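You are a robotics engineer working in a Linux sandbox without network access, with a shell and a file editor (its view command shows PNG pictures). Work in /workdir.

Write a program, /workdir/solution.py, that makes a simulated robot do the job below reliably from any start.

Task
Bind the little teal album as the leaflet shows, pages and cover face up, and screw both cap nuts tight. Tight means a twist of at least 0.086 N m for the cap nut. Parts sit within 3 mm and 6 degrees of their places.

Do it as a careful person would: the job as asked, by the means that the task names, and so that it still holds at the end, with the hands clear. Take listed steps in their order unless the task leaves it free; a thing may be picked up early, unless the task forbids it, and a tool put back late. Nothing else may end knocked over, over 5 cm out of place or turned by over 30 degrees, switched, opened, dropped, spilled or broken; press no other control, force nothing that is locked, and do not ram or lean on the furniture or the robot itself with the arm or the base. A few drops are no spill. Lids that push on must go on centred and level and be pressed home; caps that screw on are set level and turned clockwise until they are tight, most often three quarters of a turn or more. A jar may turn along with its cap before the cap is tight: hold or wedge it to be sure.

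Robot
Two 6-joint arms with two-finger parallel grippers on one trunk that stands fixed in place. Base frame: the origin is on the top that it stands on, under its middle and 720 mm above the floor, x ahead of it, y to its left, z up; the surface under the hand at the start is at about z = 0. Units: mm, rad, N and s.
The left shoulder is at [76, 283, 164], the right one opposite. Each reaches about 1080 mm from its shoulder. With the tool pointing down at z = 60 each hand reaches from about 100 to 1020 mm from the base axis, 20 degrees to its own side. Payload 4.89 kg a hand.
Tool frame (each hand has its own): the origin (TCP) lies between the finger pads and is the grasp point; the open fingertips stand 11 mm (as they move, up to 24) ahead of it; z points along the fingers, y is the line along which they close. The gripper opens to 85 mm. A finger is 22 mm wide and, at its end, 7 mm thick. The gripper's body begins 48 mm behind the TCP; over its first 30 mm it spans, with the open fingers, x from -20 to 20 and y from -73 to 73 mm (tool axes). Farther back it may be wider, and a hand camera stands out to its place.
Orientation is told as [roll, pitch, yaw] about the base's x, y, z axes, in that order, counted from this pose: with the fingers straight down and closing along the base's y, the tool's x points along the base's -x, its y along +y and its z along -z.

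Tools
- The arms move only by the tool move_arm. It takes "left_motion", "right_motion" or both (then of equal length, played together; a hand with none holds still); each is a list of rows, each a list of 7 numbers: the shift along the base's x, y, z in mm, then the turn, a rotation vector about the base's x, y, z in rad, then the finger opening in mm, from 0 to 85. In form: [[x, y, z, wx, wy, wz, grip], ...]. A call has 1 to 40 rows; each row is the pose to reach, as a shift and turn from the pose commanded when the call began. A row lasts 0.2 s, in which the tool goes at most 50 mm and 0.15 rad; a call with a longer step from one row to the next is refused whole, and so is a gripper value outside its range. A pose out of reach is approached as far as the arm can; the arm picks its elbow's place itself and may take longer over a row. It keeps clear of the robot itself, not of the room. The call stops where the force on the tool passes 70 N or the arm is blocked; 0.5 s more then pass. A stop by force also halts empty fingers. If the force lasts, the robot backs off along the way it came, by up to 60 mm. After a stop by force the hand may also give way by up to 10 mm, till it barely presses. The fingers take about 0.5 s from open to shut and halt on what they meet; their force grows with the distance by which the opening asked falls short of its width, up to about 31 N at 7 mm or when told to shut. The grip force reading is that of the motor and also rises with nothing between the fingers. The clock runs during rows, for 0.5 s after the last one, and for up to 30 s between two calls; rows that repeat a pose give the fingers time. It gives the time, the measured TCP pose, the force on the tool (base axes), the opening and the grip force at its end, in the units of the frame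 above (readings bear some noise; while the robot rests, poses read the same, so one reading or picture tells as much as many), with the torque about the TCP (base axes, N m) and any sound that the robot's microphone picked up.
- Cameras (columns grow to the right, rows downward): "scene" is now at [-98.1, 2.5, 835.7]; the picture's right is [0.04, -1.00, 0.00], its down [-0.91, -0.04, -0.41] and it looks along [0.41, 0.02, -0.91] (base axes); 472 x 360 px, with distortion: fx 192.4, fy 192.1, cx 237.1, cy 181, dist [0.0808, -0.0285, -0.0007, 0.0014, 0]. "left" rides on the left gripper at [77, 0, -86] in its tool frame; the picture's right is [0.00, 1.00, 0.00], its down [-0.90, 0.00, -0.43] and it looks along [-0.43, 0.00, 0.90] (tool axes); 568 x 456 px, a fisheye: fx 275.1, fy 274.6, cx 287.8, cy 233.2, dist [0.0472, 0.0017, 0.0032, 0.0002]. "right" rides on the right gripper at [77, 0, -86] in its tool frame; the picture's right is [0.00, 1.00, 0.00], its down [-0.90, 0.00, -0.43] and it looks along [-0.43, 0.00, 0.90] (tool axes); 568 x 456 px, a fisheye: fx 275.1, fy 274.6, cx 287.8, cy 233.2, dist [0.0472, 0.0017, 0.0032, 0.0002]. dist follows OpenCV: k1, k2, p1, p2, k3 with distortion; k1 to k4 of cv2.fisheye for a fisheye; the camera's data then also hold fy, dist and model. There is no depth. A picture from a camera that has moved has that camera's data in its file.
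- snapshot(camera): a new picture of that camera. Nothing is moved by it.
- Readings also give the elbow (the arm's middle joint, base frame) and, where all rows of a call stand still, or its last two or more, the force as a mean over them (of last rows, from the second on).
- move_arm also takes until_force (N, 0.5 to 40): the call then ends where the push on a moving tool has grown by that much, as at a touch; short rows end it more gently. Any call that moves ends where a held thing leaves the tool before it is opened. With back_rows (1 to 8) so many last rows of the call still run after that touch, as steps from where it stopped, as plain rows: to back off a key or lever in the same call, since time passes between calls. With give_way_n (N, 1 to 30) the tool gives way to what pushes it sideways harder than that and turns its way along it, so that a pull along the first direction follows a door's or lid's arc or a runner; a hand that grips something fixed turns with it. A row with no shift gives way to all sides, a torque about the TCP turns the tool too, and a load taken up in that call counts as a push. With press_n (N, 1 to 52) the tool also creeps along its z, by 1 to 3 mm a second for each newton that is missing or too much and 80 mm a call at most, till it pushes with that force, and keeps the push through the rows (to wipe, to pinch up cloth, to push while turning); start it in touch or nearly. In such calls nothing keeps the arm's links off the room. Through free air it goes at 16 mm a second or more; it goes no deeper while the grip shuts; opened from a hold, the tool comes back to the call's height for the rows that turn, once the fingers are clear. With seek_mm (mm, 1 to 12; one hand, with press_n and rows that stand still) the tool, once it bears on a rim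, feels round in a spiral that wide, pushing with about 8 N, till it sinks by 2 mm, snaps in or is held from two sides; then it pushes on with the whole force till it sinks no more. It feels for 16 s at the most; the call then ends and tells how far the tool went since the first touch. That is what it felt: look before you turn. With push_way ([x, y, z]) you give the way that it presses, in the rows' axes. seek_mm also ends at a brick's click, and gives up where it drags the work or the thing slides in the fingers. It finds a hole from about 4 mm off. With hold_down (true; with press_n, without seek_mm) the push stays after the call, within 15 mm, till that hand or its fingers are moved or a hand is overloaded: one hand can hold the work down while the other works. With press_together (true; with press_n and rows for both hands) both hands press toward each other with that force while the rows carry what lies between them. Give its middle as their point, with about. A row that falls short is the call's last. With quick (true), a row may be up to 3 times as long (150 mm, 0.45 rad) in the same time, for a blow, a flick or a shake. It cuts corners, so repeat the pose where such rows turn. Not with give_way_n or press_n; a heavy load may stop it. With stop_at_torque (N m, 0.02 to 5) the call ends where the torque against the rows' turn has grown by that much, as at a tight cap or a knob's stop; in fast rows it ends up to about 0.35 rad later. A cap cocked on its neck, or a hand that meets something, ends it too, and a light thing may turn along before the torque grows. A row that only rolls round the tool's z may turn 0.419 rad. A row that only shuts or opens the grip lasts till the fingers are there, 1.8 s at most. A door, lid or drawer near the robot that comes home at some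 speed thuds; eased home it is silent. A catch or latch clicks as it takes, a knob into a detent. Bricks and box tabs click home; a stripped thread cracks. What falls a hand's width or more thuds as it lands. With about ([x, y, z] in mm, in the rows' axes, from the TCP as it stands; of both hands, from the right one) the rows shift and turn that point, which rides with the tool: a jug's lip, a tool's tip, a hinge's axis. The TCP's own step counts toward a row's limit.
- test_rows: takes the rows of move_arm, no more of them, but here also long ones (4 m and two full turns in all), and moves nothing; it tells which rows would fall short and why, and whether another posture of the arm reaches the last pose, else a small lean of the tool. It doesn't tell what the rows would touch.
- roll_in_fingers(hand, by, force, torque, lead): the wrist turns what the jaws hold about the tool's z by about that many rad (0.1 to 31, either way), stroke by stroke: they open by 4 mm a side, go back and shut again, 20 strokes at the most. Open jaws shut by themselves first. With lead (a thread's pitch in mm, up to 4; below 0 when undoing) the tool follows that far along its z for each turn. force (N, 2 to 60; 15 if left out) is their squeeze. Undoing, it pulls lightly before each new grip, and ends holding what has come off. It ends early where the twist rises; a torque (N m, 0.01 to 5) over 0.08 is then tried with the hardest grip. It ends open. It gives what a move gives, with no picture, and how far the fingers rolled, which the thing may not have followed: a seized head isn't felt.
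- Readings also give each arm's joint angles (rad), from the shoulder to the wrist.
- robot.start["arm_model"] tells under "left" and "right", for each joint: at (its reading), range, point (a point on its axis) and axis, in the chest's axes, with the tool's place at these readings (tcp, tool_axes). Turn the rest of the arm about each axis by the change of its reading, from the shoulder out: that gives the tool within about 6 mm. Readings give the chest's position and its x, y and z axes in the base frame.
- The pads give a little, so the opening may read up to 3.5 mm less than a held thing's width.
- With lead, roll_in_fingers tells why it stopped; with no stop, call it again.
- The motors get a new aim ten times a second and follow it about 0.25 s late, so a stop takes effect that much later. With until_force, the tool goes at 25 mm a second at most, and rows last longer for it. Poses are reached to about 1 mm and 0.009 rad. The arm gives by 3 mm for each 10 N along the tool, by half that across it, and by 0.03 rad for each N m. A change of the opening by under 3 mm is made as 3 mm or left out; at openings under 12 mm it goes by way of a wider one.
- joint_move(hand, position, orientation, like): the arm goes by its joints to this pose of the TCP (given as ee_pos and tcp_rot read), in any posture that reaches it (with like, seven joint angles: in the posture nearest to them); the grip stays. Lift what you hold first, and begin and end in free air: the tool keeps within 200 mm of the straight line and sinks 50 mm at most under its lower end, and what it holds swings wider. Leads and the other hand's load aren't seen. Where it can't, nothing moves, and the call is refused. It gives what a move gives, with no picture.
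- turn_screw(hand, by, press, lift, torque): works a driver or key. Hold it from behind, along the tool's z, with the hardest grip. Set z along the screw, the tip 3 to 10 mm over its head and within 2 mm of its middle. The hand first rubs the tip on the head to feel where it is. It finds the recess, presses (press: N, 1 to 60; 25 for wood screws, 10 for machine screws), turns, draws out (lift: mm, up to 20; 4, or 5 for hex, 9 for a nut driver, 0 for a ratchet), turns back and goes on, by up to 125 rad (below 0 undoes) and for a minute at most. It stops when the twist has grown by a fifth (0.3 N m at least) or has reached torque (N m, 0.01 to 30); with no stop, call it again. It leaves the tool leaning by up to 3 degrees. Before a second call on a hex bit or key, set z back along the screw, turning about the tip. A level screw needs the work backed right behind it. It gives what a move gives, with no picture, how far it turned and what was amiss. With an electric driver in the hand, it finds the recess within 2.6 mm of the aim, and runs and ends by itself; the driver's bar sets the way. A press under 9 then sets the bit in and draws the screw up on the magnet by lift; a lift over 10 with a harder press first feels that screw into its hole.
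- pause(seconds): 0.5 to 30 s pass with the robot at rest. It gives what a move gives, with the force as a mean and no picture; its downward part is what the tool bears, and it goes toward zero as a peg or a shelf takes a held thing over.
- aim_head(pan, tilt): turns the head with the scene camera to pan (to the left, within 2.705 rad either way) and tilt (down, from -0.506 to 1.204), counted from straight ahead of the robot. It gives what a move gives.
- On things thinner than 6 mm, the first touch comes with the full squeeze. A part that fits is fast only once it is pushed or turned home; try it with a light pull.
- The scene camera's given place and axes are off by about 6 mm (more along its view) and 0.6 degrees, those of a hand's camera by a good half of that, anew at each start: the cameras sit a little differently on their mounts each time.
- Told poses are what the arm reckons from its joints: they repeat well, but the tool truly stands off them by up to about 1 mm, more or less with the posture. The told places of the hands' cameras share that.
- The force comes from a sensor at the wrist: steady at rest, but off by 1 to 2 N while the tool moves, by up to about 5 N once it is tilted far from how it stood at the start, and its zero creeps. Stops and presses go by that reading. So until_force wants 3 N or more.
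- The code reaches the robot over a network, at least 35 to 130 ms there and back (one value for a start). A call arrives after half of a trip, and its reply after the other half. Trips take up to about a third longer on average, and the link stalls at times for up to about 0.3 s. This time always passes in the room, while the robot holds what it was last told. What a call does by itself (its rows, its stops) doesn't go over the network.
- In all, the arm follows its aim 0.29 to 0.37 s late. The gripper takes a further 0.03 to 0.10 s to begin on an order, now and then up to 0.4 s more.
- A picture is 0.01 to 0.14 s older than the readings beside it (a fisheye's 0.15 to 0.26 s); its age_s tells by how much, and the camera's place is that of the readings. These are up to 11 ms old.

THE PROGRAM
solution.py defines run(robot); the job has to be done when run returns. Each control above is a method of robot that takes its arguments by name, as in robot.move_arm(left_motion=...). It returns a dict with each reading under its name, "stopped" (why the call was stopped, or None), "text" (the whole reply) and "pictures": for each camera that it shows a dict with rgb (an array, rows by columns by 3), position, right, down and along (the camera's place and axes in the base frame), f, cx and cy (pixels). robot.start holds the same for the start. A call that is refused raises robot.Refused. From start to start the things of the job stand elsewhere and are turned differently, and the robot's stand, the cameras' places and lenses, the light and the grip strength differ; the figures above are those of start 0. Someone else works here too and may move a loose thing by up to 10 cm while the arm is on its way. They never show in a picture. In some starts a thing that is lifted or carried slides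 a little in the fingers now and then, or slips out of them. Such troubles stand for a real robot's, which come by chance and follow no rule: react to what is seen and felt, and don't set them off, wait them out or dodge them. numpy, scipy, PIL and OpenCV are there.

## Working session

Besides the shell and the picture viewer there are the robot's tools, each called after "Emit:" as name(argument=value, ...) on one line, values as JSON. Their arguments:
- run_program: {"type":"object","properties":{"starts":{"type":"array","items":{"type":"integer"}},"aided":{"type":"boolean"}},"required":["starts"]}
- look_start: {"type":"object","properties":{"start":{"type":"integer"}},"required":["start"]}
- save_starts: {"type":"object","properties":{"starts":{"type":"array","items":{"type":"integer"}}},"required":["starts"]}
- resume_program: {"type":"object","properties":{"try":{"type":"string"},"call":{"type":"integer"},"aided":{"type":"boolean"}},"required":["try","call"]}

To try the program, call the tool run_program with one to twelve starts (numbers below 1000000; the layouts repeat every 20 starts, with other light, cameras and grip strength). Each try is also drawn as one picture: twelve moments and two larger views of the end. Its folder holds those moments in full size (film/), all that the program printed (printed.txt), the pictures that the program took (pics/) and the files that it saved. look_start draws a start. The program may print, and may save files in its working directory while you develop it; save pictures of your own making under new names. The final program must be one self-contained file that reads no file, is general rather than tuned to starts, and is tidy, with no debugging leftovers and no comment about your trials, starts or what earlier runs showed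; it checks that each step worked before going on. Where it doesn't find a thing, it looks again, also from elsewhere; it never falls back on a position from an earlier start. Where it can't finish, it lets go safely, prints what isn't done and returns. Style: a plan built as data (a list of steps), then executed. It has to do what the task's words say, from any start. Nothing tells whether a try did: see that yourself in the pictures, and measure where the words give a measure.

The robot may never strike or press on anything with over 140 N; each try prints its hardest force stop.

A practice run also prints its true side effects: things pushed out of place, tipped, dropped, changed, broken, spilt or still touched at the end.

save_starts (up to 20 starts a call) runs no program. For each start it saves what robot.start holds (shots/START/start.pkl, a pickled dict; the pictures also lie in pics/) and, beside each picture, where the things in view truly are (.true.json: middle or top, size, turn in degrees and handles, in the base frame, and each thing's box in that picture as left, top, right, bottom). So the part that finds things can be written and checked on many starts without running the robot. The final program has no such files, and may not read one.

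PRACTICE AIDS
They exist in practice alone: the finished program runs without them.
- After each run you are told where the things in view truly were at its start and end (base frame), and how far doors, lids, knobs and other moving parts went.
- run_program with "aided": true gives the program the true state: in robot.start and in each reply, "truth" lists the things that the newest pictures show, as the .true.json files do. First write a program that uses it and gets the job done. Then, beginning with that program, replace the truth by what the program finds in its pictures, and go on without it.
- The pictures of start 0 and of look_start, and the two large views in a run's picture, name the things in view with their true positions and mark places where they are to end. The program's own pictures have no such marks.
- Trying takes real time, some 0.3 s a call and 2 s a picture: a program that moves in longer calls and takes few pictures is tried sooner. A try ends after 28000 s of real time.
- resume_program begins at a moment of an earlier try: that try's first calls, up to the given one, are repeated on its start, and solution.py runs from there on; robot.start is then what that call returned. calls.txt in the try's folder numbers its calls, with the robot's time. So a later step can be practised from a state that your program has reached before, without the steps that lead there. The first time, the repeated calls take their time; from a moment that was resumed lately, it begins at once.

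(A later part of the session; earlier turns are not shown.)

```bash
cd /workdir && ls && wc -l src/*.py && cat src/10_geometry.py src/20_vision.py
```

```text
a.png
b.png
build.sh
c.png
dev
lay.py
m.png
m1.png
m2.png
pics
runs
shots
solution.py
src
start0
  228 src/10_geometry.py
  262 src/20_vision.py
  193 src/30_finding.py
  180 src/40_hand.py
  308 src/50_bench.py
  584 src/60_job.py
 1755 total
"""Bind the teal album: stack its leaves on the two posts and screw the cap nuts tight.

Everything is located with the hand cameras, by fitting the parts' known outlines to the
pictures. Lengths are in mm and angles in rad; a pose is a 4 x 4 matrix in the base frame.
"""
import itertools
import re
from collections import Counter
from dataclasses import dataclass
from functools import cache, cached_property

import cv2
import numpy as np
from scipy.spatial.transform import Rotation


class Mishap(Exception):
    """Something went amiss that another try may put right."""


# ---------------------------------------------------------------- geometry

UP = np.array([0.0, 0.0, 1.0])
FINGERS_DOWN = np.diag([-1.0, 1.0, -1.0])
inverse = np.linalg.inv


def frame(origin=(0, 0, 0), axes=np.eye(3)):
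    pose = np.eye(4)
    pose[:3, :3], pose[:3, 3] = axes, origin
    return pose


def placed(pose, points):
    """Points given in a pose's own axes, in the outer frame."""
    return np.asarray(points, float) @ pose[:3, :3].T + pose[:3, 3]


def turn(vector):
    return Rotation.from_rotvec(vector).as_matrix()


def turn_between(first, second):
    return Rotation.from_matrix(second[:3, :3] @ first[:3, :3].T).as_rotvec()


def shifted(pose, shift):
    return frame(pose[:3, 3] + shift, pose[:3, :3])


def at_height(pose, z):
    return frame((pose[0, 3], pose[1, 3], z), pose[:3, :3])


def level(origin, heading):
    return frame(origin, turn(UP * heading))


def unit(vectors):
    return vectors / (np.linalg.norm(vectors, axis=-1, keepdims=True) + 1e-12)


def wrapped(angle):
    return (angle + np.pi) % (2 * np.pi) - np.pi


def lean_to(direction):
    """The smallest turn that takes the vertical to this direction."""
    return unit(np.cross(UP, direction)) * np.arccos(np.clip(direction[2], -1, 1))


def tilt_of(pose):
    return float(np.arccos(min(1.0, abs(pose[2, 2]))))


def heading_of(pose):
    return float(np.arctan2(pose[1, 0], pose[0, 0]))


def tool_pose(origin, yaw, lean=(0, 0, 0)):
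    """Fingers down, then leaned, then turned about the vertical."""
    return frame(origin, turn(UP * yaw) @ turn(lean) @ FINGERS_DOWN)


def yaw_and_lean(tool):
    lean = lean_to(-tool[:3, 2])
    yaw = heading_of(turn(-lean) @ tool[:3, :3] @ FINGERS_DOWN)
    return yaw, turn(-UP * yaw) @ lean


def advanced(tool, distance):
    return tool @ frame((0, 0, distance))


def grid(*axes):
    return np.array(list(itertools.product(*axes)), float)


def ring(count):
    angles = np.arange(count) * 2 * np.pi / count
    return np.stack([np.cos(angles), np.sin(angles), 0 * angles], 1)


@dataclass
class Box:
    pose: np.ndarray
    half: np.ndarray

    @staticmethod
    def spanning(pose, x, y, z):
        limits = np.array([x, y, z], float)
        return Box(pose @ frame(limits.mean(1)), np.ptp(limits, axis=1) / 2)

    def distance(self, points):
        """Distance of the points from the box, negative inside it."""
        beyond = np.abs(placed(inverse(self.pose), points)) - self.half
        return np.linalg.norm(np.maximum(beyond, 0), axis=-1) + np.minimum(beyond.max(-1), 0)

    def widened(self, margin):
        return Box(self.pose, self.half + (margin, margin, 0))

    def corners(self):
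        return placed(self.pose, grid((-1, 1), (-1, 1), (-1, 1)) * self.half)

    def entry(self, starts, rays):
        """After how many ray lengths each ray enters the box; infinite where it misses."""
        starts, rays = placed(inverse(self.pose), starts), rays @ self.pose[:3, :3] + 1e-9
        first, second = (-self.half - starts) / rays, (self.half - starts) / rays
        enter, leave = np.minimum(first, second).max(-1), np.maximum(first, second).min(-1)
        return np.where((enter < leave) & (enter > 0), enter, np.inf)


# ---------------------------------------------------------------- the kit

@dataclass(frozen=True)
class Kind:
    """A part's shape. Its frame lies in the middle of its top face: x along it, y toward
    the spine, z up. Its tint is its colour as seen beside the grey of the board; `pallor`
    tells how far its edges show by brightness rather than by colour. A round part has
    `bevels`: how far below its top and above its foot its wall ends."""
    name: str
    length: float
    width: float
    thickness: float
    tint: tuple
    pallor: float
    hole_y: float = None
    relief: float = 0.0
    bevels: tuple = None


BACK = Kind("back cover", 134, 57, 3, (-0.59, 0.02, -0.03), 0.1)
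FRONT = Kind("front cover", 134, 57, 3, (-0.59, 0.02, -0.03), 0.15, hole_y=20)
YELLOW = Kind("yellow page", 130, 56, 2, (0.22, -0.90, 0.41), 0.4, hole_y=20, relief=3)
PINK = Kind("pink page", 130, 56, 2, (0.33, 0.05, 0.50), 0.6, hole_y=20, relief=3)
CREAM = Kind("cream page", 130, 56, 2, (0.11, -0.16, 0.72), 1.0, hole_y=20)
SPACER = Kind("spacer strip", 130, 14, 3, (0.25, -0.32, 0.27), 0.7, hole_y=0)
NUT = Kind("cap nut", 18, 18, 12, (0.32, -1.15, -0.15), 1.0, bevels=(3.5, 1.5))
POST = Kind("post", 5, 5, 9, (0.25, -1.0, 0.1), 1.0, bevels=(0.0, 0.0))
BOARD = Kind("board", 880, 240, 6, (0.0, 0.0, 0.0), 0.3)

HOLE_X, HOLE_RADIUS = 40.0, 3.1
POST_Y, POST_HEIGHT = 20.0, 24.0
NUT_DOME, THREAD_PITCH = NUT.bevels[0], 0.8
LEAFLET_LENGTH, LEAFLET_DEPTH, LEAFLET_HEIGHT, LEAFLET_LEAN = 420.0, 193.0, 300.0, 0.44

# The board's make: where the back cover sits in its frame, and its rests (x, y, length).
JIG_Y = -40.0
RESTS = [(side * x, 55, 50) for side in (-1, 1) for x in (120, 220)] + [
    (-290, 45, 50), (-390, 45, 50), (280, -50, 50), (380, -50, 50),
    (290, 50, 12), (390, 50, 12), (-120, -50, 12), (-220, -50, 12)]
REST_WIDTH, REST_HEIGHT = 8.0, 10.0


@dataclass(eq=False)
class Part:
    kind: Kind
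    pose: np.ndarray
    score: float = 0.0
    failures: int = 0

    @property
    def middle(self):
        return self.pose[:3, 3]

    def box(self):
        kind = self.kind
        return Box.spanning(self.pose, (-kind.length / 2, kind.length / 2),
                            (-kind.width / 2, kind.width / 2), (-kind.thickness, kind.relief))

    def underside(self):
        kind = self.kind
        if kind is NUT:
            return placed(self.pose, ring(12) * kind.width / 2 - UP * kind.thickness)
        return placed(self.pose, grid(np.linspace(-0.5, 0.5, 27) * kind.length,
                                      np.linspace(-0.5, 0.5, 9) * kind.width, [-kind.thickness]))

    def holes(self):
        return placed(self.pose, grid((-HOLE_X, HOLE_X), [self.kind.hole_y], [0]))


# ---------------------------------------------------------------- the gripper

FINGER_WIDTH, FINGER_THICKNESS = 22.0, 7.0


def tip_reach(opening):
    """How far the fingertips stand ahead of the TCP: they swing on an arc."""
    return np.sqrt(53.5 ** 2 - ((opening - 14) / 2) ** 2) - 29.4


@cache
def finger_points(opening):
    """Points on the fingers' tips and outer sides, in the tool frame."""
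    gap, tip = opening / 2, tip_reach(opening)
    across = np.linspace(-0.5, 0.5, 5) * FINGER_WIDTH
    profile = ((0, 0), (FINGER_THICKNESS / 2, 0), (FINGER_THICKNESS, 0), (11, 14), (15, 24), (21, 34))
    return np.array([(x, side * (gap + out), tip - back)
                     for side in (-1, 1) for out, back in profile for x in across])


BODY_POINTS = np.vstack([
    grid((-20, 20), (-73, -40, 40, 73), (-45, -75)),
    grid((60, 100), (-22, 22), (-72, -115)),
    grid((-42, 0, 42), (-42, 0, 42), (-100, -160, -220, -280)),
])


# ---------------------------------------------------------------- pictures

def tint_of(rgb, grey):
    """Redness, blueness and brightness of colours, as logs relative to the board's grey."""
    logs = np.log((np.maximum(rgb, 0) + 4) / (grey + 4))
    return np.stack([logs[..., 0] - logs[..., 1], logs[..., 2] - logs[..., 1], logs.mean(-1)], -1)


def likeness(tints, kind):
    """From 0 to 1: how much these tints look like that kind of part."""
    red, blue, _ = kind.tint
    spread = (0.07 + 0.2 * abs(red), 0.07 + 0.3 * abs(blue),
              1.0 if kind.bevels else 0.22 if kind is CREAM else 0.4)
    return np.exp(-0.5 * (((tints - kind.tint) / spread) ** 2).sum(-1))


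class Eye:
    """A hand camera: where it sits on the tool, as told and in truth, and its colour cast."""

    def __init__(self, mount):
        self.mount = mount
        self.error = np.eye(4)
        self.grey, self.doubt = np.array([95.0, 105.0, 113.0]), 0.22

    def learn_grey(self, views):
        self.grey, self.doubt = np.median([view.grey for view in views], 0), 0.08


def told_camera(picture):
    axes = np.stack([picture["right"], picture["down"], picture["along"]], 1)
    return frame(picture["position"], Rotation.from_matrix(axes).as_matrix())


class View:
    """One picture from a hand camera."""

    def __init__(self, picture, eye, opening):
        self.rgb = np.asarray(picture["rgb"], np.float32)
        self.told = told_camera(picture)
        self.focal = np.array([picture["f"], picture["fy"]])
        self.centre = np.array([picture["cx"], picture["cy"]])
        self.lens = np.r_[np.asarray(picture["dist"], float)[3::-1], 1.0]
        self.eye, self.opening = eye, opening

    @cached_property
    def grey(self):
        """The board's colour in this picture: the commonest dull colour below the camera."""
        _, colours, seen = self.plan(BOARD.thickness, 4, 160)
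        red, blue, bright = tint_of(colours[seen], self.eye.grey).T
        dull = colours[seen][(np.abs(red) < self.eye.doubt) & (np.abs(blue) < 0.8 * self.eye.doubt) & (np.abs(bright) < 0.6)]
        return np.median(dull, 0) if len(dull) > 200 else self.eye.grey

    @property
    def camera(self):
        return self.told @ self.eye.error

    @property
    def tool(self):
        return self.told @ inverse(self.eye.mount)

    def project(self, points):
        local = placed(inverse(self.camera), points)
        angle = np.arctan2(np.linalg.norm(local[..., :2], axis=-1), local[..., 2])
        radius = angle * np.polyval(self.lens, angle ** 2)
        return self.centre + self.focal * unit(local[..., :2]) * radius[..., None]

    def pixels(self, spots):
        spots = np.atleast_2d(np.asarray(spots, np.float32).T).T
        sheet = spots.reshape(-1, spots.shape[-2], 2)
        found = cv2.remap(self.rgb, sheet, None, cv2.INTER_CUBIC, borderMode=cv2.BORDER_REPLICATE)
        return found.reshape(*spots.shape[:-1], 3)

    def colours(self, points):
        return self.pixels(self.project(points))

    def sees(self, points, screens=()):
        """Which points lie in the picture, not hidden by the gripper or the given boxes."""
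        spots = self.project(points)
        size = np.array(self.rgb.shape[1::-1])
        seen = ((spots > 4) & (spots < size - 5)).all(-1)
        seen &= np.linalg.norm((spots - self.centre) / self.focal, axis=-1) < 1.08
        eye = self.camera[:3, 3]
        for box in [*self.gripper(), *screens]:
            seen &= box.entry(eye, points - eye) >= 1
        return seen

    def facing(self, pose):
        """How squarely the face at this pose is turned to the camera, from -1 to 1."""
        return unit(self.camera[:3, 3] - pose[:3, 3]) @ pose[:3, 2]

    def gripper(self):
        tool, gap, tip = self.tool, self.opening / 2 + 0.8, tip_reach(self.opening)
        boxes = [Box.spanning(tool, (-22, 22), (-45, 45), (-120, -54))]
        for side in (-1, 1):
            for x, y, z in ((12.5, (gap, gap + 8), (tip - 15, tip + 1.5)),
                            (12.5, (gap, gap + 14), (tip - 42, tip - 15)),
                            (21, (gap, gap + 33), (tip - 62, tip - 36)),
                            (21, (min(gap, 18), 75), (-70, tip - 50))):
                boxes.append(Box.spanning(tool, (-x, x), side * np.array(y), z))
        return boxes

    def plan(self, z, step, reach=260):
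        """The picture redrawn from straight above on a level plane: points, colours, seen."""
        offsets = np.arange(-reach, reach + step, step)
        x, y = np.meshgrid(offsets + self.camera[0, 3], offsets + self.camera[1, 3])
        points = np.stack([x, y, np.full_like(x, z)], -1)
        return points, self.colours(points), self.sees(points)


# ---------------------------------------------------------------- fitting outlines

def flat_outline(kind):
    """Points on the top face's rim and holes, the way out of the face at each, and which
    side (0 to 3) or hole (4, 5) each belongs to."""
    points, outward, groups = [], [], []
    along = np.linspace(-1, 1, 32) * (kind.length / 2 - 3)
    across = np.linspace(-1, 1, 14 if kind.width > 20 else 6) * (kind.width / 2 - 2.5)
    for index, side in enumerate((-1, 1)):
        rims = [(grid(along, [side * kind.width / 2], [0]), [0, side, 0], index),
                (grid([side * kind.length / 2], across, [0]), [side, 0, 0], 2 + index)]
        if kind.hole_y is not None:
            rims.append((ring(12) * HOLE_RADIUS + [side * HOLE_X, kind.hole_y, 0], -ring(12), 4 + index))
        for rim, way, group in rims:
            points.append(rim)
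            outward.append(np.broadcast_to(way, rim.shape))
            groups.append(np.full(len(rim), group))
    return np.concatenate(points), np.concatenate(outward), np.concatenate(groups)


def round_outline(kind, eye):
    """A round part's silhouette from this place (in its own frame): points, way out, way along."""
    radius, top, bottom = kind.width / 2, -kind.bevels[0], kind.bevels[1] - kind.thickness
    wall_seen = ring(32) @ eye > radius
    points, along = [], []
    for z, face_seen in ((top, eye[2] > top), (bottom, eye[2] < bottom)):
        rim = ring(32)[wall_seen != face_seen]
        points.append(rim * radius + UP * z)
        along.append(np.cross(UP, rim))
    distance = np.hypot(*eye[:2])
    if distance > 4 * radius:
        for side in (-1, 1):
            angle = np.arctan2(eye[1], eye[0]) + side * np.arccos(radius / distance)
            points.append(grid([radius * np.cos(angle)], [radius * np.sin(angle)],
                               np.linspace(bottom + 1.5, top - 1.5, 5)))
            along.append(np.tile(UP, (5, 1)))
    points = np.concatenate(points)
    return points, unit(points - UP * (top + bottom) / 2), np.concatenate(along)


def outline(kind, pose, view):
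    """A part's outline in the base frame. Where a side face shows, the edge is blurred:
    `blur` is that face's width in pixels."""
    eye = placed(inverse(pose), view.camera[:3, 3])
    if kind.bevels:
        points, outward, along = round_outline(kind, eye)
        groups, blur = np.zeros(len(points), int), np.zeros(len(points))
    else:
        points, outward, groups = flat_outline(kind)
        along = np.cross(UP, outward)
        facing = np.maximum(0, ((eye - points) * outward).sum(1))
        blur = kind.thickness * view.focal[0] * facing / ((eye - points) ** 2).sum(1)
        points = points - UP * (0.3 * kind.thickness * (facing > 0))[:, None]
    return placed(pose, points), outward @ pose[:3, :3].T, along @ pose[:3, :3].T, groups, blur


def find_edges(view, kind, points, outward, along, reach):
    """Look up to `reach` pixels across each outline point for the place where the part's
    colour ends. Gives those places, the directions looked along and the contrast there."""
    spots = view.project(points)
    tangent = unit(view.project(points + 0.1 * along) - spots)
    normal = tangent[:, ::-1] * [1, -1]
    normal *= np.sign(((view.project(points + 0.1 * outward) - spots) * normal).sum(1))[:, None]
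    steps = np.arange(-reach - 3, reach + 3.1, 0.25)
    line = spots[:, None] + steps[:, None] * normal[:, None]
    profile = sum(view.pixels(line + k * tangent[:, None]) for k in (-1, 0, 1)) / 3
    like = likeness(tint_of(profile, view.grey), kind)[:, steps < reach - 2.5]
    own = like >= 0.7 * np.percentile(like, 85)
    if kind.bevels:
        profile = 300 * (profile + 2) / (profile + 2).sum(-1, keepdims=True)
    grey = unit(view.grey)
    profile = profile - (1 - kind.pallor) * (profile @ grey)[..., None] * grey
    colour = np.median(profile[:, steps < reach - 2.5][own], 0)
    away = np.linalg.norm(profile - colour, axis=-1)
    middle = np.arange(12, len(steps) - 12)
    score = (away[:, middle + 4] - away[:, middle - 4]) \
        / (1 + (away[:, middle - 10] / (0.22 * np.linalg.norm(colour))) ** 4) \
        * np.exp(-0.5 * (steps[middle] / (1.2 * reach)) ** 2)
    best, rows = middle[score.argmax(1)], np.arange(len(points))
    near = profile[rows[:, None], best[:, None] + np.arange(-12, 13)]
    away = np.linalg.norm(near - near[:, 1:5].mean(1, keepdims=True), axis=-1)
    rise = away[:, 10:-4] - away[:, 4:-10]
    peak = rise[:, 1:-1].argmax(1) + 1
    before, at, after = rise[rows, peak - 1], rise[rows, peak], rise[rows, peak + 1]
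    fraction = np.clip(0.5 * (before - after) / np.minimum(before - 2 * at + after, -1e-6), -1, 1)
    offset = steps[best] + 0.25 * (peak - 5 + fraction)
    return spots + offset[:, None] * normal, normal, np.minimum(at, 2 * score.max(1))


@dataclass
class Fit:
    """An outline laid on pictures. `support` is the share of its visible points that met
    an edge, overall and for each side and hole; `seen` is the share of it in view."""
    pose: np.ndarray
    support: float
    sides: np.ndarray
    seen: float


FIXED = 1e-4
LOOSE = (6.0, 6.0, 6.0, 0.2, 0.2, 0.2)
LYING = (10.0, 10.0, FIXED, FIXED, FIXED, 0.1)
ADRIFT = (100.0, 100.0, FIXED, FIXED, FIXED, 0.2)
HELD = (0.5, 0.3, 0.4, 0.01, 0.005, 0.008)
SLIDING = (6.0, 0.4, 6.0, 0.03, 0.2, 0.01)
SINKING = (0.3, 0.4, 6.0, FIXED, FIXED, FIXED)
THREADED = (0.4, 0.4, 3.0, 0.05, 0.03, 0.008)


def fit_outline(kind, pose, views, reaches=(8, 5, 3, 2), freedom=LOOSE, screens=(), eye=None):
    """Move the pose till the part's outline lies on the edges in all views. `freedom` is how
    far it may be off, along and about its own axes. With `eye`, that camera's mounting is
    fitted too. Shiny brass looks larger or smaller with the light, so its size is left free."""
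    freedom, swell = ((*freedom[:3], FIXED, FIXED, FIXED), 1.0) if kind.bevels else (freedom, FIXED)
    stiffness = 1 / np.r_[freedom, [5.0] * 3 + [0.01] * 3 if eye else [1e-6] * 6, swell] ** 2
    travel, axes = np.zeros(13), pose[:3, :3]
    for reach in reaches:
        rows, misses, contrasts, groups, blurs, total = [], [], [], [], [], 0
        for view in views:
            points, outward, along, group, blur = outline(kind, pose, view)
            seen = view.sees(points, screens)
            total = max(total, len(points))
            if seen.sum() < 6:
                continue
            points = points[seen]
            edges, normal, contrast = find_edges(view, kind, points, outward[seen], along[seen], reach)
            spots, camera = view.project(points), view.camera
            slope = np.stack([((view.project(points + 0.05 * axis) - spots) * normal).sum(1) / 0.05
                              for axis in np.eye(3)], 1)
            rows.append(np.hstack([slope @ axes, np.cross(points - pose[:3, 3], slope) @ axes, -slope @ camera[:3, :3],
                                   -np.cross(points - camera[:3, 3], slope) @ camera[:3, :3], np.ones((len(points), 1))]))
            misses.append(((edges - spots) * normal).sum(1) - travel[12])
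            contrasts.append(contrast)
            groups.append(group[seen])
            blurs.append(blur[seen])
        if not rows:
            return Fit(pose, 0.0, np.zeros(6), 0.0)
        seen = max(map(len, rows)) / total
        rows, misses, contrasts, groups, blurs = map(np.concatenate, (rows, misses, contrasts, groups, blurs))
        trust, step = np.clip((contrasts - 4) / 16, 0, 1) / (1 + blurs ** 2), np.zeros(13)
        for scale in np.geomspace(reach, 0.25 * reach, 8):
            weight = 2 * trust / (1 + ((misses - rows @ step) / (scale + 0.3 * blurs)) ** 2) ** 2
            step = np.linalg.solve((rows.T * weight) @ rows + np.diag(stiffness),
                                   (rows.T * weight) @ misses - stiffness * travel)
        travel += step
        pose = frame(pose[:3, 3] + axes @ step[:3], turn(axes @ step[3:6]) @ pose[:3, :3])
        if eye:
            eye.error = eye.error @ frame(step[6:9], turn(step[9:12]))
    met = (np.abs(misses - rows @ step) < 0.9 + 0.4 * blurs) & (contrasts > 7) & (abs(travel[12]) < 1.6)
    sides = np.array([met[groups == k].mean() if (groups == k).sum() > 2 else np.nan for k in range(6)])
    return Fit(pose, float(met.mean()), sides, seen)
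```

```bash
cd /workdir && cat src/30_finding.py src/40_hand.py
```

```text
# ---------------------------------------------------------------- finding parts

PLAN_STEP = 2.0
PLAN_HEIGHT = 13.0


def peaks(scores, spacing, count, floor):
    """Row and column of the highest local maxima."""
    tops = cv2.dilate(scores, np.ones((spacing, spacing), np.uint8))
    found = np.argwhere((scores >= tops) & (scores > floor))
    return [tuple(spot) for spot in found[np.argsort(-scores[tuple(found.T)])][:count]]


def mean_under(image, mask):
    return cv2.filter2D(image, -1, (mask / mask.sum()).astype(np.float32), borderType=cv2.BORDER_CONSTANT)


def patch_hints(kind, points, like):
    """Poses at which a patch of the part's colour and size stands out from what is round it."""
    offsets = np.arange(-42, 43) * PLAN_STEP
    x, y = np.meshgrid(offsets, offsets)
    headings = [0.0] if kind is NUT else np.arange(36) * np.pi / 36
    scores = []
    for heading in headings:
        cos, sin = np.cos(heading), np.sin(heading)
        beyond = np.maximum(np.abs(x * cos + y * sin) - kind.length / 2, np.abs(y * cos - x * sin) - kind.width / 2)
        if kind is NUT:
            beyond = np.hypot(x, y) - kind.width / 2
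        scores.append(mean_under(like, beyond < -1) - 1.2 * mean_under(like, (beyond > 3) & (beyond < 10)))
    best, which = np.max(scores, 0), np.argmax(scores, 0)
    return [Part(kind, level(points[spot] + UP * NUT_DOME * (kind is NUT), headings[which[spot]]), best[spot])
            for spot in peaks(best, 11, 4, 0.1)]


def hole_hints(points, like, brightness):
    """Poses of a strip between two dark holes: on wood, its colour does not show it."""
    depth = cv2.GaussianBlur(brightness, None, 2.5) - cv2.GaussianBlur(brightness, None, 0.6)
    scores = depth * cv2.GaussianBlur(like, None, 2.0)
    hints = []
    for first, second in itertools.combinations(peaks(scores, 7, 25, 0.015), 2):
        span = points[second] - points[first]
        line = np.linspace(first, second, 24)[3:-3].round().astype(int)
        between = np.percentile(like[tuple(line.T)], 25)
        if abs(np.linalg.norm(span) - 2 * HOLE_X) < 12 and between > 0.3:
            hints.append(Part(SPACER, level(points[first] + span / 2, np.arctan2(span[1], span[0])),
                              4 * between * min(scores[first], scores[second])))
    return sorted(hints, key=lambda hint: -hint.score)[:3]


def hints_in(view, kind):
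    points, colours, seen = view.plan(PLAN_HEIGHT, PLAN_STEP)
    tints = tint_of(colours, view.grey).astype(np.float32)
    like = (likeness(tints, kind) * seen).astype(np.float32)
    hints = patch_hints(kind, points, like)
    if kind is SPACER:
        hints += hole_hints(points, like, tints[..., 2].copy())
    return hints


def face_marks(kind):
    """Points of the top face that bear its plain colour, and points that must not."""
    if kind is NUT:
        return grid((-5, -2.5, 0, 2.5, 5), (-5, -2.5, 0, 2.5, 5), [-1]), np.zeros((0, 3))
    along = (-60, -52, -28, -20, -12, -4, 4, 12, 20, 28, 52, 60)
    if kind is SPACER:
        return grid(along, (-3, 3), [0]), grid((-HOLE_X, HOLE_X), [0], [-0.5])
    plain, marks = grid(along, (16, 23), [0]), grid((-HOLE_X, HOLE_X), [POST_Y], [0])
    middle = grid((-24, -12, 0, 12, 24), (-18, -9, 0), [0])
    if kind is BACK:
        return middle, grid((-HOLE_X, HOLE_X), [POST_Y], (POST_HEIGHT - 6, POST_HEIGHT - 2))
    if kind is FRONT:
        return plain, np.vstack([marks, marks, middle])
    if kind.relief:
        return plain, np.vstack([marks, grid((-40, 0, 40), (-16, -2), [kind.relief])])
    return plain, marks


def face_match(kind, pose, views, screens=()):
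    """From 0 to 1: how well the face at this pose shows the part's colour and print."""
    plain, marks = (placed(pose, points) for points in face_marks(kind))
    matches = []
    for view in views:
        seen = view.sees(plain, screens)
        if seen.mean() < 0.3 or view.facing(pose) < 0.3:
            continue
        tints = tint_of(view.colours(plain[seen]), view.grey)
        own, spread = np.median(tints, 0), (0.16, 0.2, 0.35)
        if kind is NUT:
            shine = np.ptp(np.percentile(tints[:, 2], (20, 80)))
            match = min(1.0, shine / 0.35) * min(1.0, 1.2 * np.mean(tints[:, 1] < 0.5 * own[1]))
        else:
            match = np.mean(np.linalg.norm((tints - own) / spread, axis=1) < 1)
        match *= min(1.0, 2 * np.sqrt(likeness(own, kind)))
        shown = marks[view.sees(marks, screens)] if len(marks) else marks
        if len(shown):
            tints = tint_of(view.colours(shown), view.grey)
            match *= 0.3 + 0.7 * np.mean(np.clip(np.linalg.norm((tints - own) / spread, axis=1) - 0.3, 0, 1))
        matches.append(match)
    return float(np.mean(matches)) if matches else 0.0


def nearest_views(pose, views, count=3):
    showing = [view for view in views if view.sees(placed(pose, grid((-8, 8), (-8, 8), [0]))).mean() > 0.6]
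    return sorted(showing, key=lambda view: np.linalg.norm(view.camera[:3, 3] - pose[:3, 3]))[:count]


def measured(kind, pose, views, reaches=(8, 5, 3, 2), freedom=LOOSE, screens=()):
    """The part fitted to the views from this first guess, with a score from 0 to 1."""
    fit = fit_outline(kind, pose, views, reaches, freedom, screens)
    return Part(kind, fit.pose, fit.support * face_match(kind, fit.pose, views, screens) * min(1.0, 2 * fit.seen))


def in_fingers(expected, view):
    """The held part as the view shows it: where it is expected, unless it has plainly slid.
    One view does not tell how far off a nut is, so a nut is taken to slide only up or down."""
    kind = expected.kind

    def fitted(pose, reaches, freedom):
        fit = fit_outline(kind, pose, [view], reaches, freedom)
        return Part(kind, fit.pose, float(np.nanmean(fit.sides)))
    best = steady = fitted(expected.pose, (2.5, 2), HELD)
    pivot = frame(placed(view.tool, (0, 0, tip_reach(view.opening) - 3)), view.tool[:3, :3])
    slides, freedom = ([(0, 0)], SINKING) if kind is NUT \
        else (grid((0, -7, 7, -15, 15), (0, -0.12, 0.12, -0.26, 0.26, -0.45, 0.45)), SLIDING)
    for shift, pitch in sorted(slides, key=lambda slide: abs(slide[0]) + 50 * abs(slide[1])):
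        if best.score > 0.76:
            break
        guess = pivot @ frame((shift, 0, 0), turn((0, pitch, 0))) @ inverse(pivot) @ expected.pose
        slid = fitted(fitted(guess, (9, 6, 4, 3), freedom).pose, (2, 2), freedom)
        if slid.score > max(best.score, steady.score + 0.12, 0.55):
            best = slid
    return best


def examined(hint, views, screens):
    """The best of the ways in which the part could lie at this hint."""
    kind, views = hint.kind, nearest_views(hint.pose, views, 1 if hint.kind is BACK else 3)
    if kind is NUT:
        turns = [(0, 0, 0)]
    elif kind is SPACER:
        turns = [(0, 0, 0), (0, 0.25, 0), (0, -0.25, 0), (0.9, 0, 0), (-0.9, 0, 0)]
    else:
        turns = [(0, 0, 0), (0, 0, np.pi)]
    best = Part(kind, hint.pose)
    for vector in turns:
        part = measured(kind, hint.pose @ frame(axes=turn(vector)), views, (9, 7, 5, 3, 2), screens=screens)
        if part.score > best.score and -3 < part.middle[2] < 45:
            best = part
        if best.score > 0.8:
            break
    return best


def same_place(first, second):
    local = placed(inverse(first.pose), second.middle)
    return abs(local[0]) < 0.4 * first.kind.length + 5 and abs(local[1]) < 0.5 * first.kind.width + 2 \
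        and (first.kind is NUT or abs(first.pose[:3, 0] @ second.pose[:3, 0]) > 0.9)


def find(kind, views, screens=()):
    """All parts of that kind in the views, but for those behind the screens; the surest first."""
    hints = sorted((hint for view in views for hint in hints_in(view, kind)), key=lambda hint: -hint.score)
    found = []
    for hint in hints[:16]:
        if not any(part.score > 0.7 and same_place(part, hint) for part in found):
            found.append(examined(hint, views, screens))
    parts = []
    for part in sorted(found, key=lambda part: -part.score):
        if part.score > 0.1 and not any(same_place(other, part) for other in parts):
            parts.append(part)
    return parts


def find_leaflet(board, views):
    """The middle of the leaflet's foot: a pale strip on the wood behind the board."""
    x, y = np.meshgrid(np.arange(-380, 381, 2.0), np.arange(BOARD.width / 2 + 2, 290, 2.0))
    points = placed(board, np.stack([x, y, np.full_like(x, 2 - BOARD.thickness)], -1))
    pale = []
    for view in views:
        tints = tint_of(view.colours(points), view.grey)
        paleness = np.clip((tints[..., 1] - tints[..., 0] + 0.46) / 0.14, 0, 1)
        pale.append(np.where(view.sees(points), paleness, 1.0))
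    pale = np.sort(pale, 0)[:2].mean(0).astype(np.float32)
    along, behind = np.meshgrid(np.abs(np.arange(-115, 116) * 2.0), np.arange(-15, 16) * 2.0)
    end, strip = LEAFLET_LENGTH / 2, behind > 0
    scores = mean_under(pale, strip & (along < end)) + mean_under(pale, strip & (along < end) & (along > end - 20)) \
        - mean_under(pale, strip & (along > end)) - mean_under(pale, ~strip & (behind > -10) & (along < end))
    row, column = np.unravel_index(scores.argmax(), scores.shape)
    if scores[row, column] < 0.7:
        return None
    return board @ frame((x[row, column], y[row, column], -BOARD.thickness))


# ---------------------------------------------------------------- the hands

WRIST_BEHIND, WRIST_OFFSET, WRIST_LINK = 242.0, 134.0, 100.0
WRIST_NEAREST, FOLD_NEAREST = 205.0, 156.0
WRIST_SWEEP = 2.85
HARDEST_GRIP = 60.0


class Hand:
    """One arm with its gripper and camera."""

    def __init__(self, robot, name):
        self.robot, self.name = robot, name
        self.side = 1 if name == "left" else -1
        self.base = np.array(robot.start["arm_model"][name]["point"][0][:2])
        self.shoulder_height = robot.start["chest position"][2]
        self.reply = robot.start
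        self.bias = np.zeros(3)
        self.aim = self.pose
        self.grip = 85.0
        self.eye = Eye(inverse(self.pose) @ told_camera(robot.start["pictures"][name]))
        self.sightings = []
        self.jig = None      # the back cover's pose, as this hand measures it
        self.unsure = False  # whether that has to be measured anew
        self.load = None     # the part in the fingers, with its pose in the tool frame
        self.outlook = None  # the view of the board's end from where this hand waits

    def reading(self, what):
        return self.reply[f"{self.name}_{what}"]

    @property
    def pose(self):
        axes = Rotation.from_euler("xyz", self.reading("tcp_rot")).as_matrix() @ FINGERS_DOWN
        return frame(self.reading("ee_pos") + self.bias, axes)

    @property
    def opening(self):
        return self.reading("opening")

    def wrist_place(self, tool):
        return tool[:2, 3] - WRIST_BEHIND * tool[:2, 2] - self.base

    def wrist_angle(self, tool):
        """How far the last joint stands from the middle of its range, and the arm's pan."""
        x, y = self.wrist_place(tool)
        pan = np.arctan2(y, x) + self.side * np.arcsin(min(1.0, WRIST_OFFSET / np.hypot(x, y)))
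        return wrapped(yaw_and_lean(tool)[0] - pan), pan

    def upright_over(self, spot):
        """The fingers straight down at the spot, with the wrist in the middle of its range."""
        return tool_pose(spot, self.wrist_angle(frame(spot, FINGERS_DOWN))[1])

    def fold(self, tool):
        """The distance from the shoulder to the forearm's end."""
        pan = self.wrist_angle(tool)[1]
        ahead = np.array([np.cos(pan), np.sin(pan), 0])
        end = tool[:3, 3] - WRIST_BEHIND * tool[:3, 2] + WRIST_LINK * unit(np.cross(np.cross(UP, ahead), tool[:3, 2]))
        return np.hypot(ahead[:2] @ (end[:2] - self.base), end[2] - self.shoulder_height)

    def reaches(self, tool, spare=0.0):
        return np.hypot(*self.wrist_place(tool)) > WRIST_NEAREST + spare and self.fold(tool) > FOLD_NEAREST + spare \
            and abs(self.wrist_angle(tool)[0]) < WRIST_SWEEP - 0.03 * spare

    def hull(self, tool, opening=None):
        """Points round the gripper, the camera and the load, with the tool at this pose."""
        points = [finger_points(self.grip if opening is None else opening), BODY_POINTS]
        return placed(tool, np.vstack(points + ([self.load.box().corners()] if self.load else [])))

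    def way(self, start, goal, step, turn_step=0.13):
        """Poses along the straight line, turning the way that the wrist's range allows."""
        yaws = [sum(self.wrist_angle(pose)) for pose in (start, goal)]
        leans = [yaw_and_lean(pose)[1] for pose in (start, goal)]
        angle = np.hypot(yaws[1] - yaws[0], np.linalg.norm(leans[1] - leans[0]))
        shift = goal[:3, 3] - start[:3, 3]
        count = int(np.ceil(max(np.linalg.norm(shift) / step, angle / turn_step, 0.5)))
        return [tool_pose(start[:3, 3] + t * shift, yaws[0] + t * (yaws[1] - yaws[0]),
                          leans[0] + t * (leans[1] - leans[0])) for t in np.arange(1, count + 1) / count]

    def path(self, goals, step):
        poses = [self.aim]
        for goal in goals:
            poses += self.way(poses[-1], goal, step)
        return poses[1:]

    def rows(self, poses):
        rows, turned = [], np.zeros(3)
        for pose in poses:
            vector = turn_between(self.aim, pose)
            turned = min(vector, vector - 2 * np.pi * unit(vector), key=lambda way: np.linalg.norm(way - turned))
            rows.append([*map(float, pose[:3, 3] - self.aim[:3, 3]), *map(float, turned), float(self.grip)])
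        return {f"{self.name}_motion": rows}

    def can_follow(self, goals):
        """Whether the arm can go through these poses without meeting the robot or a joint's end."""
        poses = self.path(goals, 25.0)
        poses = poses[::-int(np.ceil(len(poses) / 40))][::-1]
        return "fall short" not in self.robot.test_rows(**self.rows(poses))["text"]

    def play(self, poses, **options):
        """Run through the poses. Gives the reason for a stop, or None."""
        while poses:
            count = 1
            while count < min(len(poses), 40) and np.linalg.norm(turn_between(self.aim, poses[count])) < 2.7:
                count += 1
            self.reply = self.robot.move_arm(**self.rows(poses[:count]), **options)
            self.aim, poses = poses[count - 1], poses[count:]
            miss = self.pose[:3, 3] - self.aim[:3, 3]
            if self.reply["stopped"] or np.linalg.norm(miss) > 6:
                self.aim = self.pose
                return self.reply["stopped"] or "fell short"
            if not options:
                self.aim = frame(self.aim[:3, 3] + 0.3 * miss,
                                 turn(0.3 * turn_between(self.aim, self.pose)) @ self.aim[:3, :3])
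        return None

    def move(self, *goals, grip=None, step=40.0):
        """Move through free air and come to rest."""
        self.grip = self.grip if grip is None else grip
        poses = self.path(goals, step)
        stopped = self.play(poses + poses[-1:] * 2)
        if stopped:
            raise Mishap(f"the {self.name} hand was stopped: {stopped}")

    def feel(self, goal, force=3.0, step=1.0):
        """Move slowly toward the goal; True if something was touched on the way."""
        stopped = self.play(self.path([goal], step), until_force=force)
        note("feel", stopped and stopped[:70], desc(self.pose), self.reading("force"))  #DEV
        return stopped is not None

    def settle(self, goal, grip=None):
        """Come down to this pose, and again if the arm stops beside it."""
        nudge = np.zeros(3)
        for _ in range(4):
            self.move(shifted(goal, nudge + UP * 3), shifted(goal, nudge), grip=grip, step=4.0)
            miss = (goal - self.pose)[:3, 3] * (1, 1, 0)
            if np.linalg.norm(miss) < 0.45:
                return
            nudge += 0.5 * miss

    def wipe(self, *shifts):
        """Move sideways through these shifts while pressing down on what is under the fingertips."""
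        poses = self.path([shifted(self.aim, shift) for shift in shifts], 3.5)
        stopped = self.play([self.aim] * 4 + poses + poses[-1:] * 2, press_n=5.0, push_way=[0.0, 0.0, -1.0])
        note("wipe", stopped, desc(self.pose), self.reading("force"))  #DEV
        self.aim = self.pose

    def roll(self, angle, torque):
        """Screw on what stands between the fingers. Gives the angle turned and the torque it withstood."""
        self.reply = self.robot.roll_in_fingers(hand=self.name, by=angle, force=HARDEST_GRIP, torque=torque, lead=THREAD_PITCH)
        self.aim, self.grip, self.load = self.pose, self.opening, None
        stopped = self.reply["stopped"] or ""
        note("roll", self.reply["fingers rolled"], self.reply["strokes"], torque, stopped, desc(self.pose), self.reply.get("sounds", ""))  #DEV
        slipped = re.search(r"at about ([\d.]+) N m", stopped)
        if stopped and not slipped and "torque asked for" not in stopped:
            raise Mishap(f"the {self.name} hand could not turn the cap nut: {stopped}")
        return self.reply["fingers rolled"], float(slipped[1]) if slipped else torque if stopped else 0.0

        self.grip = opening
        self.play([self.aim] * 4)

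    @property
    def holding(self):
        return self.load is not None and self.opening > self.grip + 1.2

    def look(self):
        picture = self.robot.snapshot(camera=self.name)["pictures"][self.name]
        self.sightings.append((shifted(self.pose, -self.bias), told_camera(picture)))
        return View(picture, self.eye, self.opening)

    def reconcile(self):
        """Tie the pose readings to the cameras' told places, which are the steadier of the two."""
        system = np.vstack([np.hstack([tool[:3, :3], np.eye(3)]) for tool, _ in self.sightings])
        gaps = np.concatenate([camera[:3, 3] - tool[:3, 3] for tool, camera in self.sightings])
        found = np.linalg.solve(system.T @ system + np.diag([0, 0, 0, 0.1, 0.1, 1.0]), system.T @ gaps)
        axes = Rotation.from_matrix([tool[:3, :3].T @ camera[:3, :3] for tool, camera in self.sightings])
        self.eye.mount = frame(found[:3], axes.mean().as_matrix())
        self.aim, self.bias = shifted(self.aim, found[3:] - self.bias), found[3:]
```

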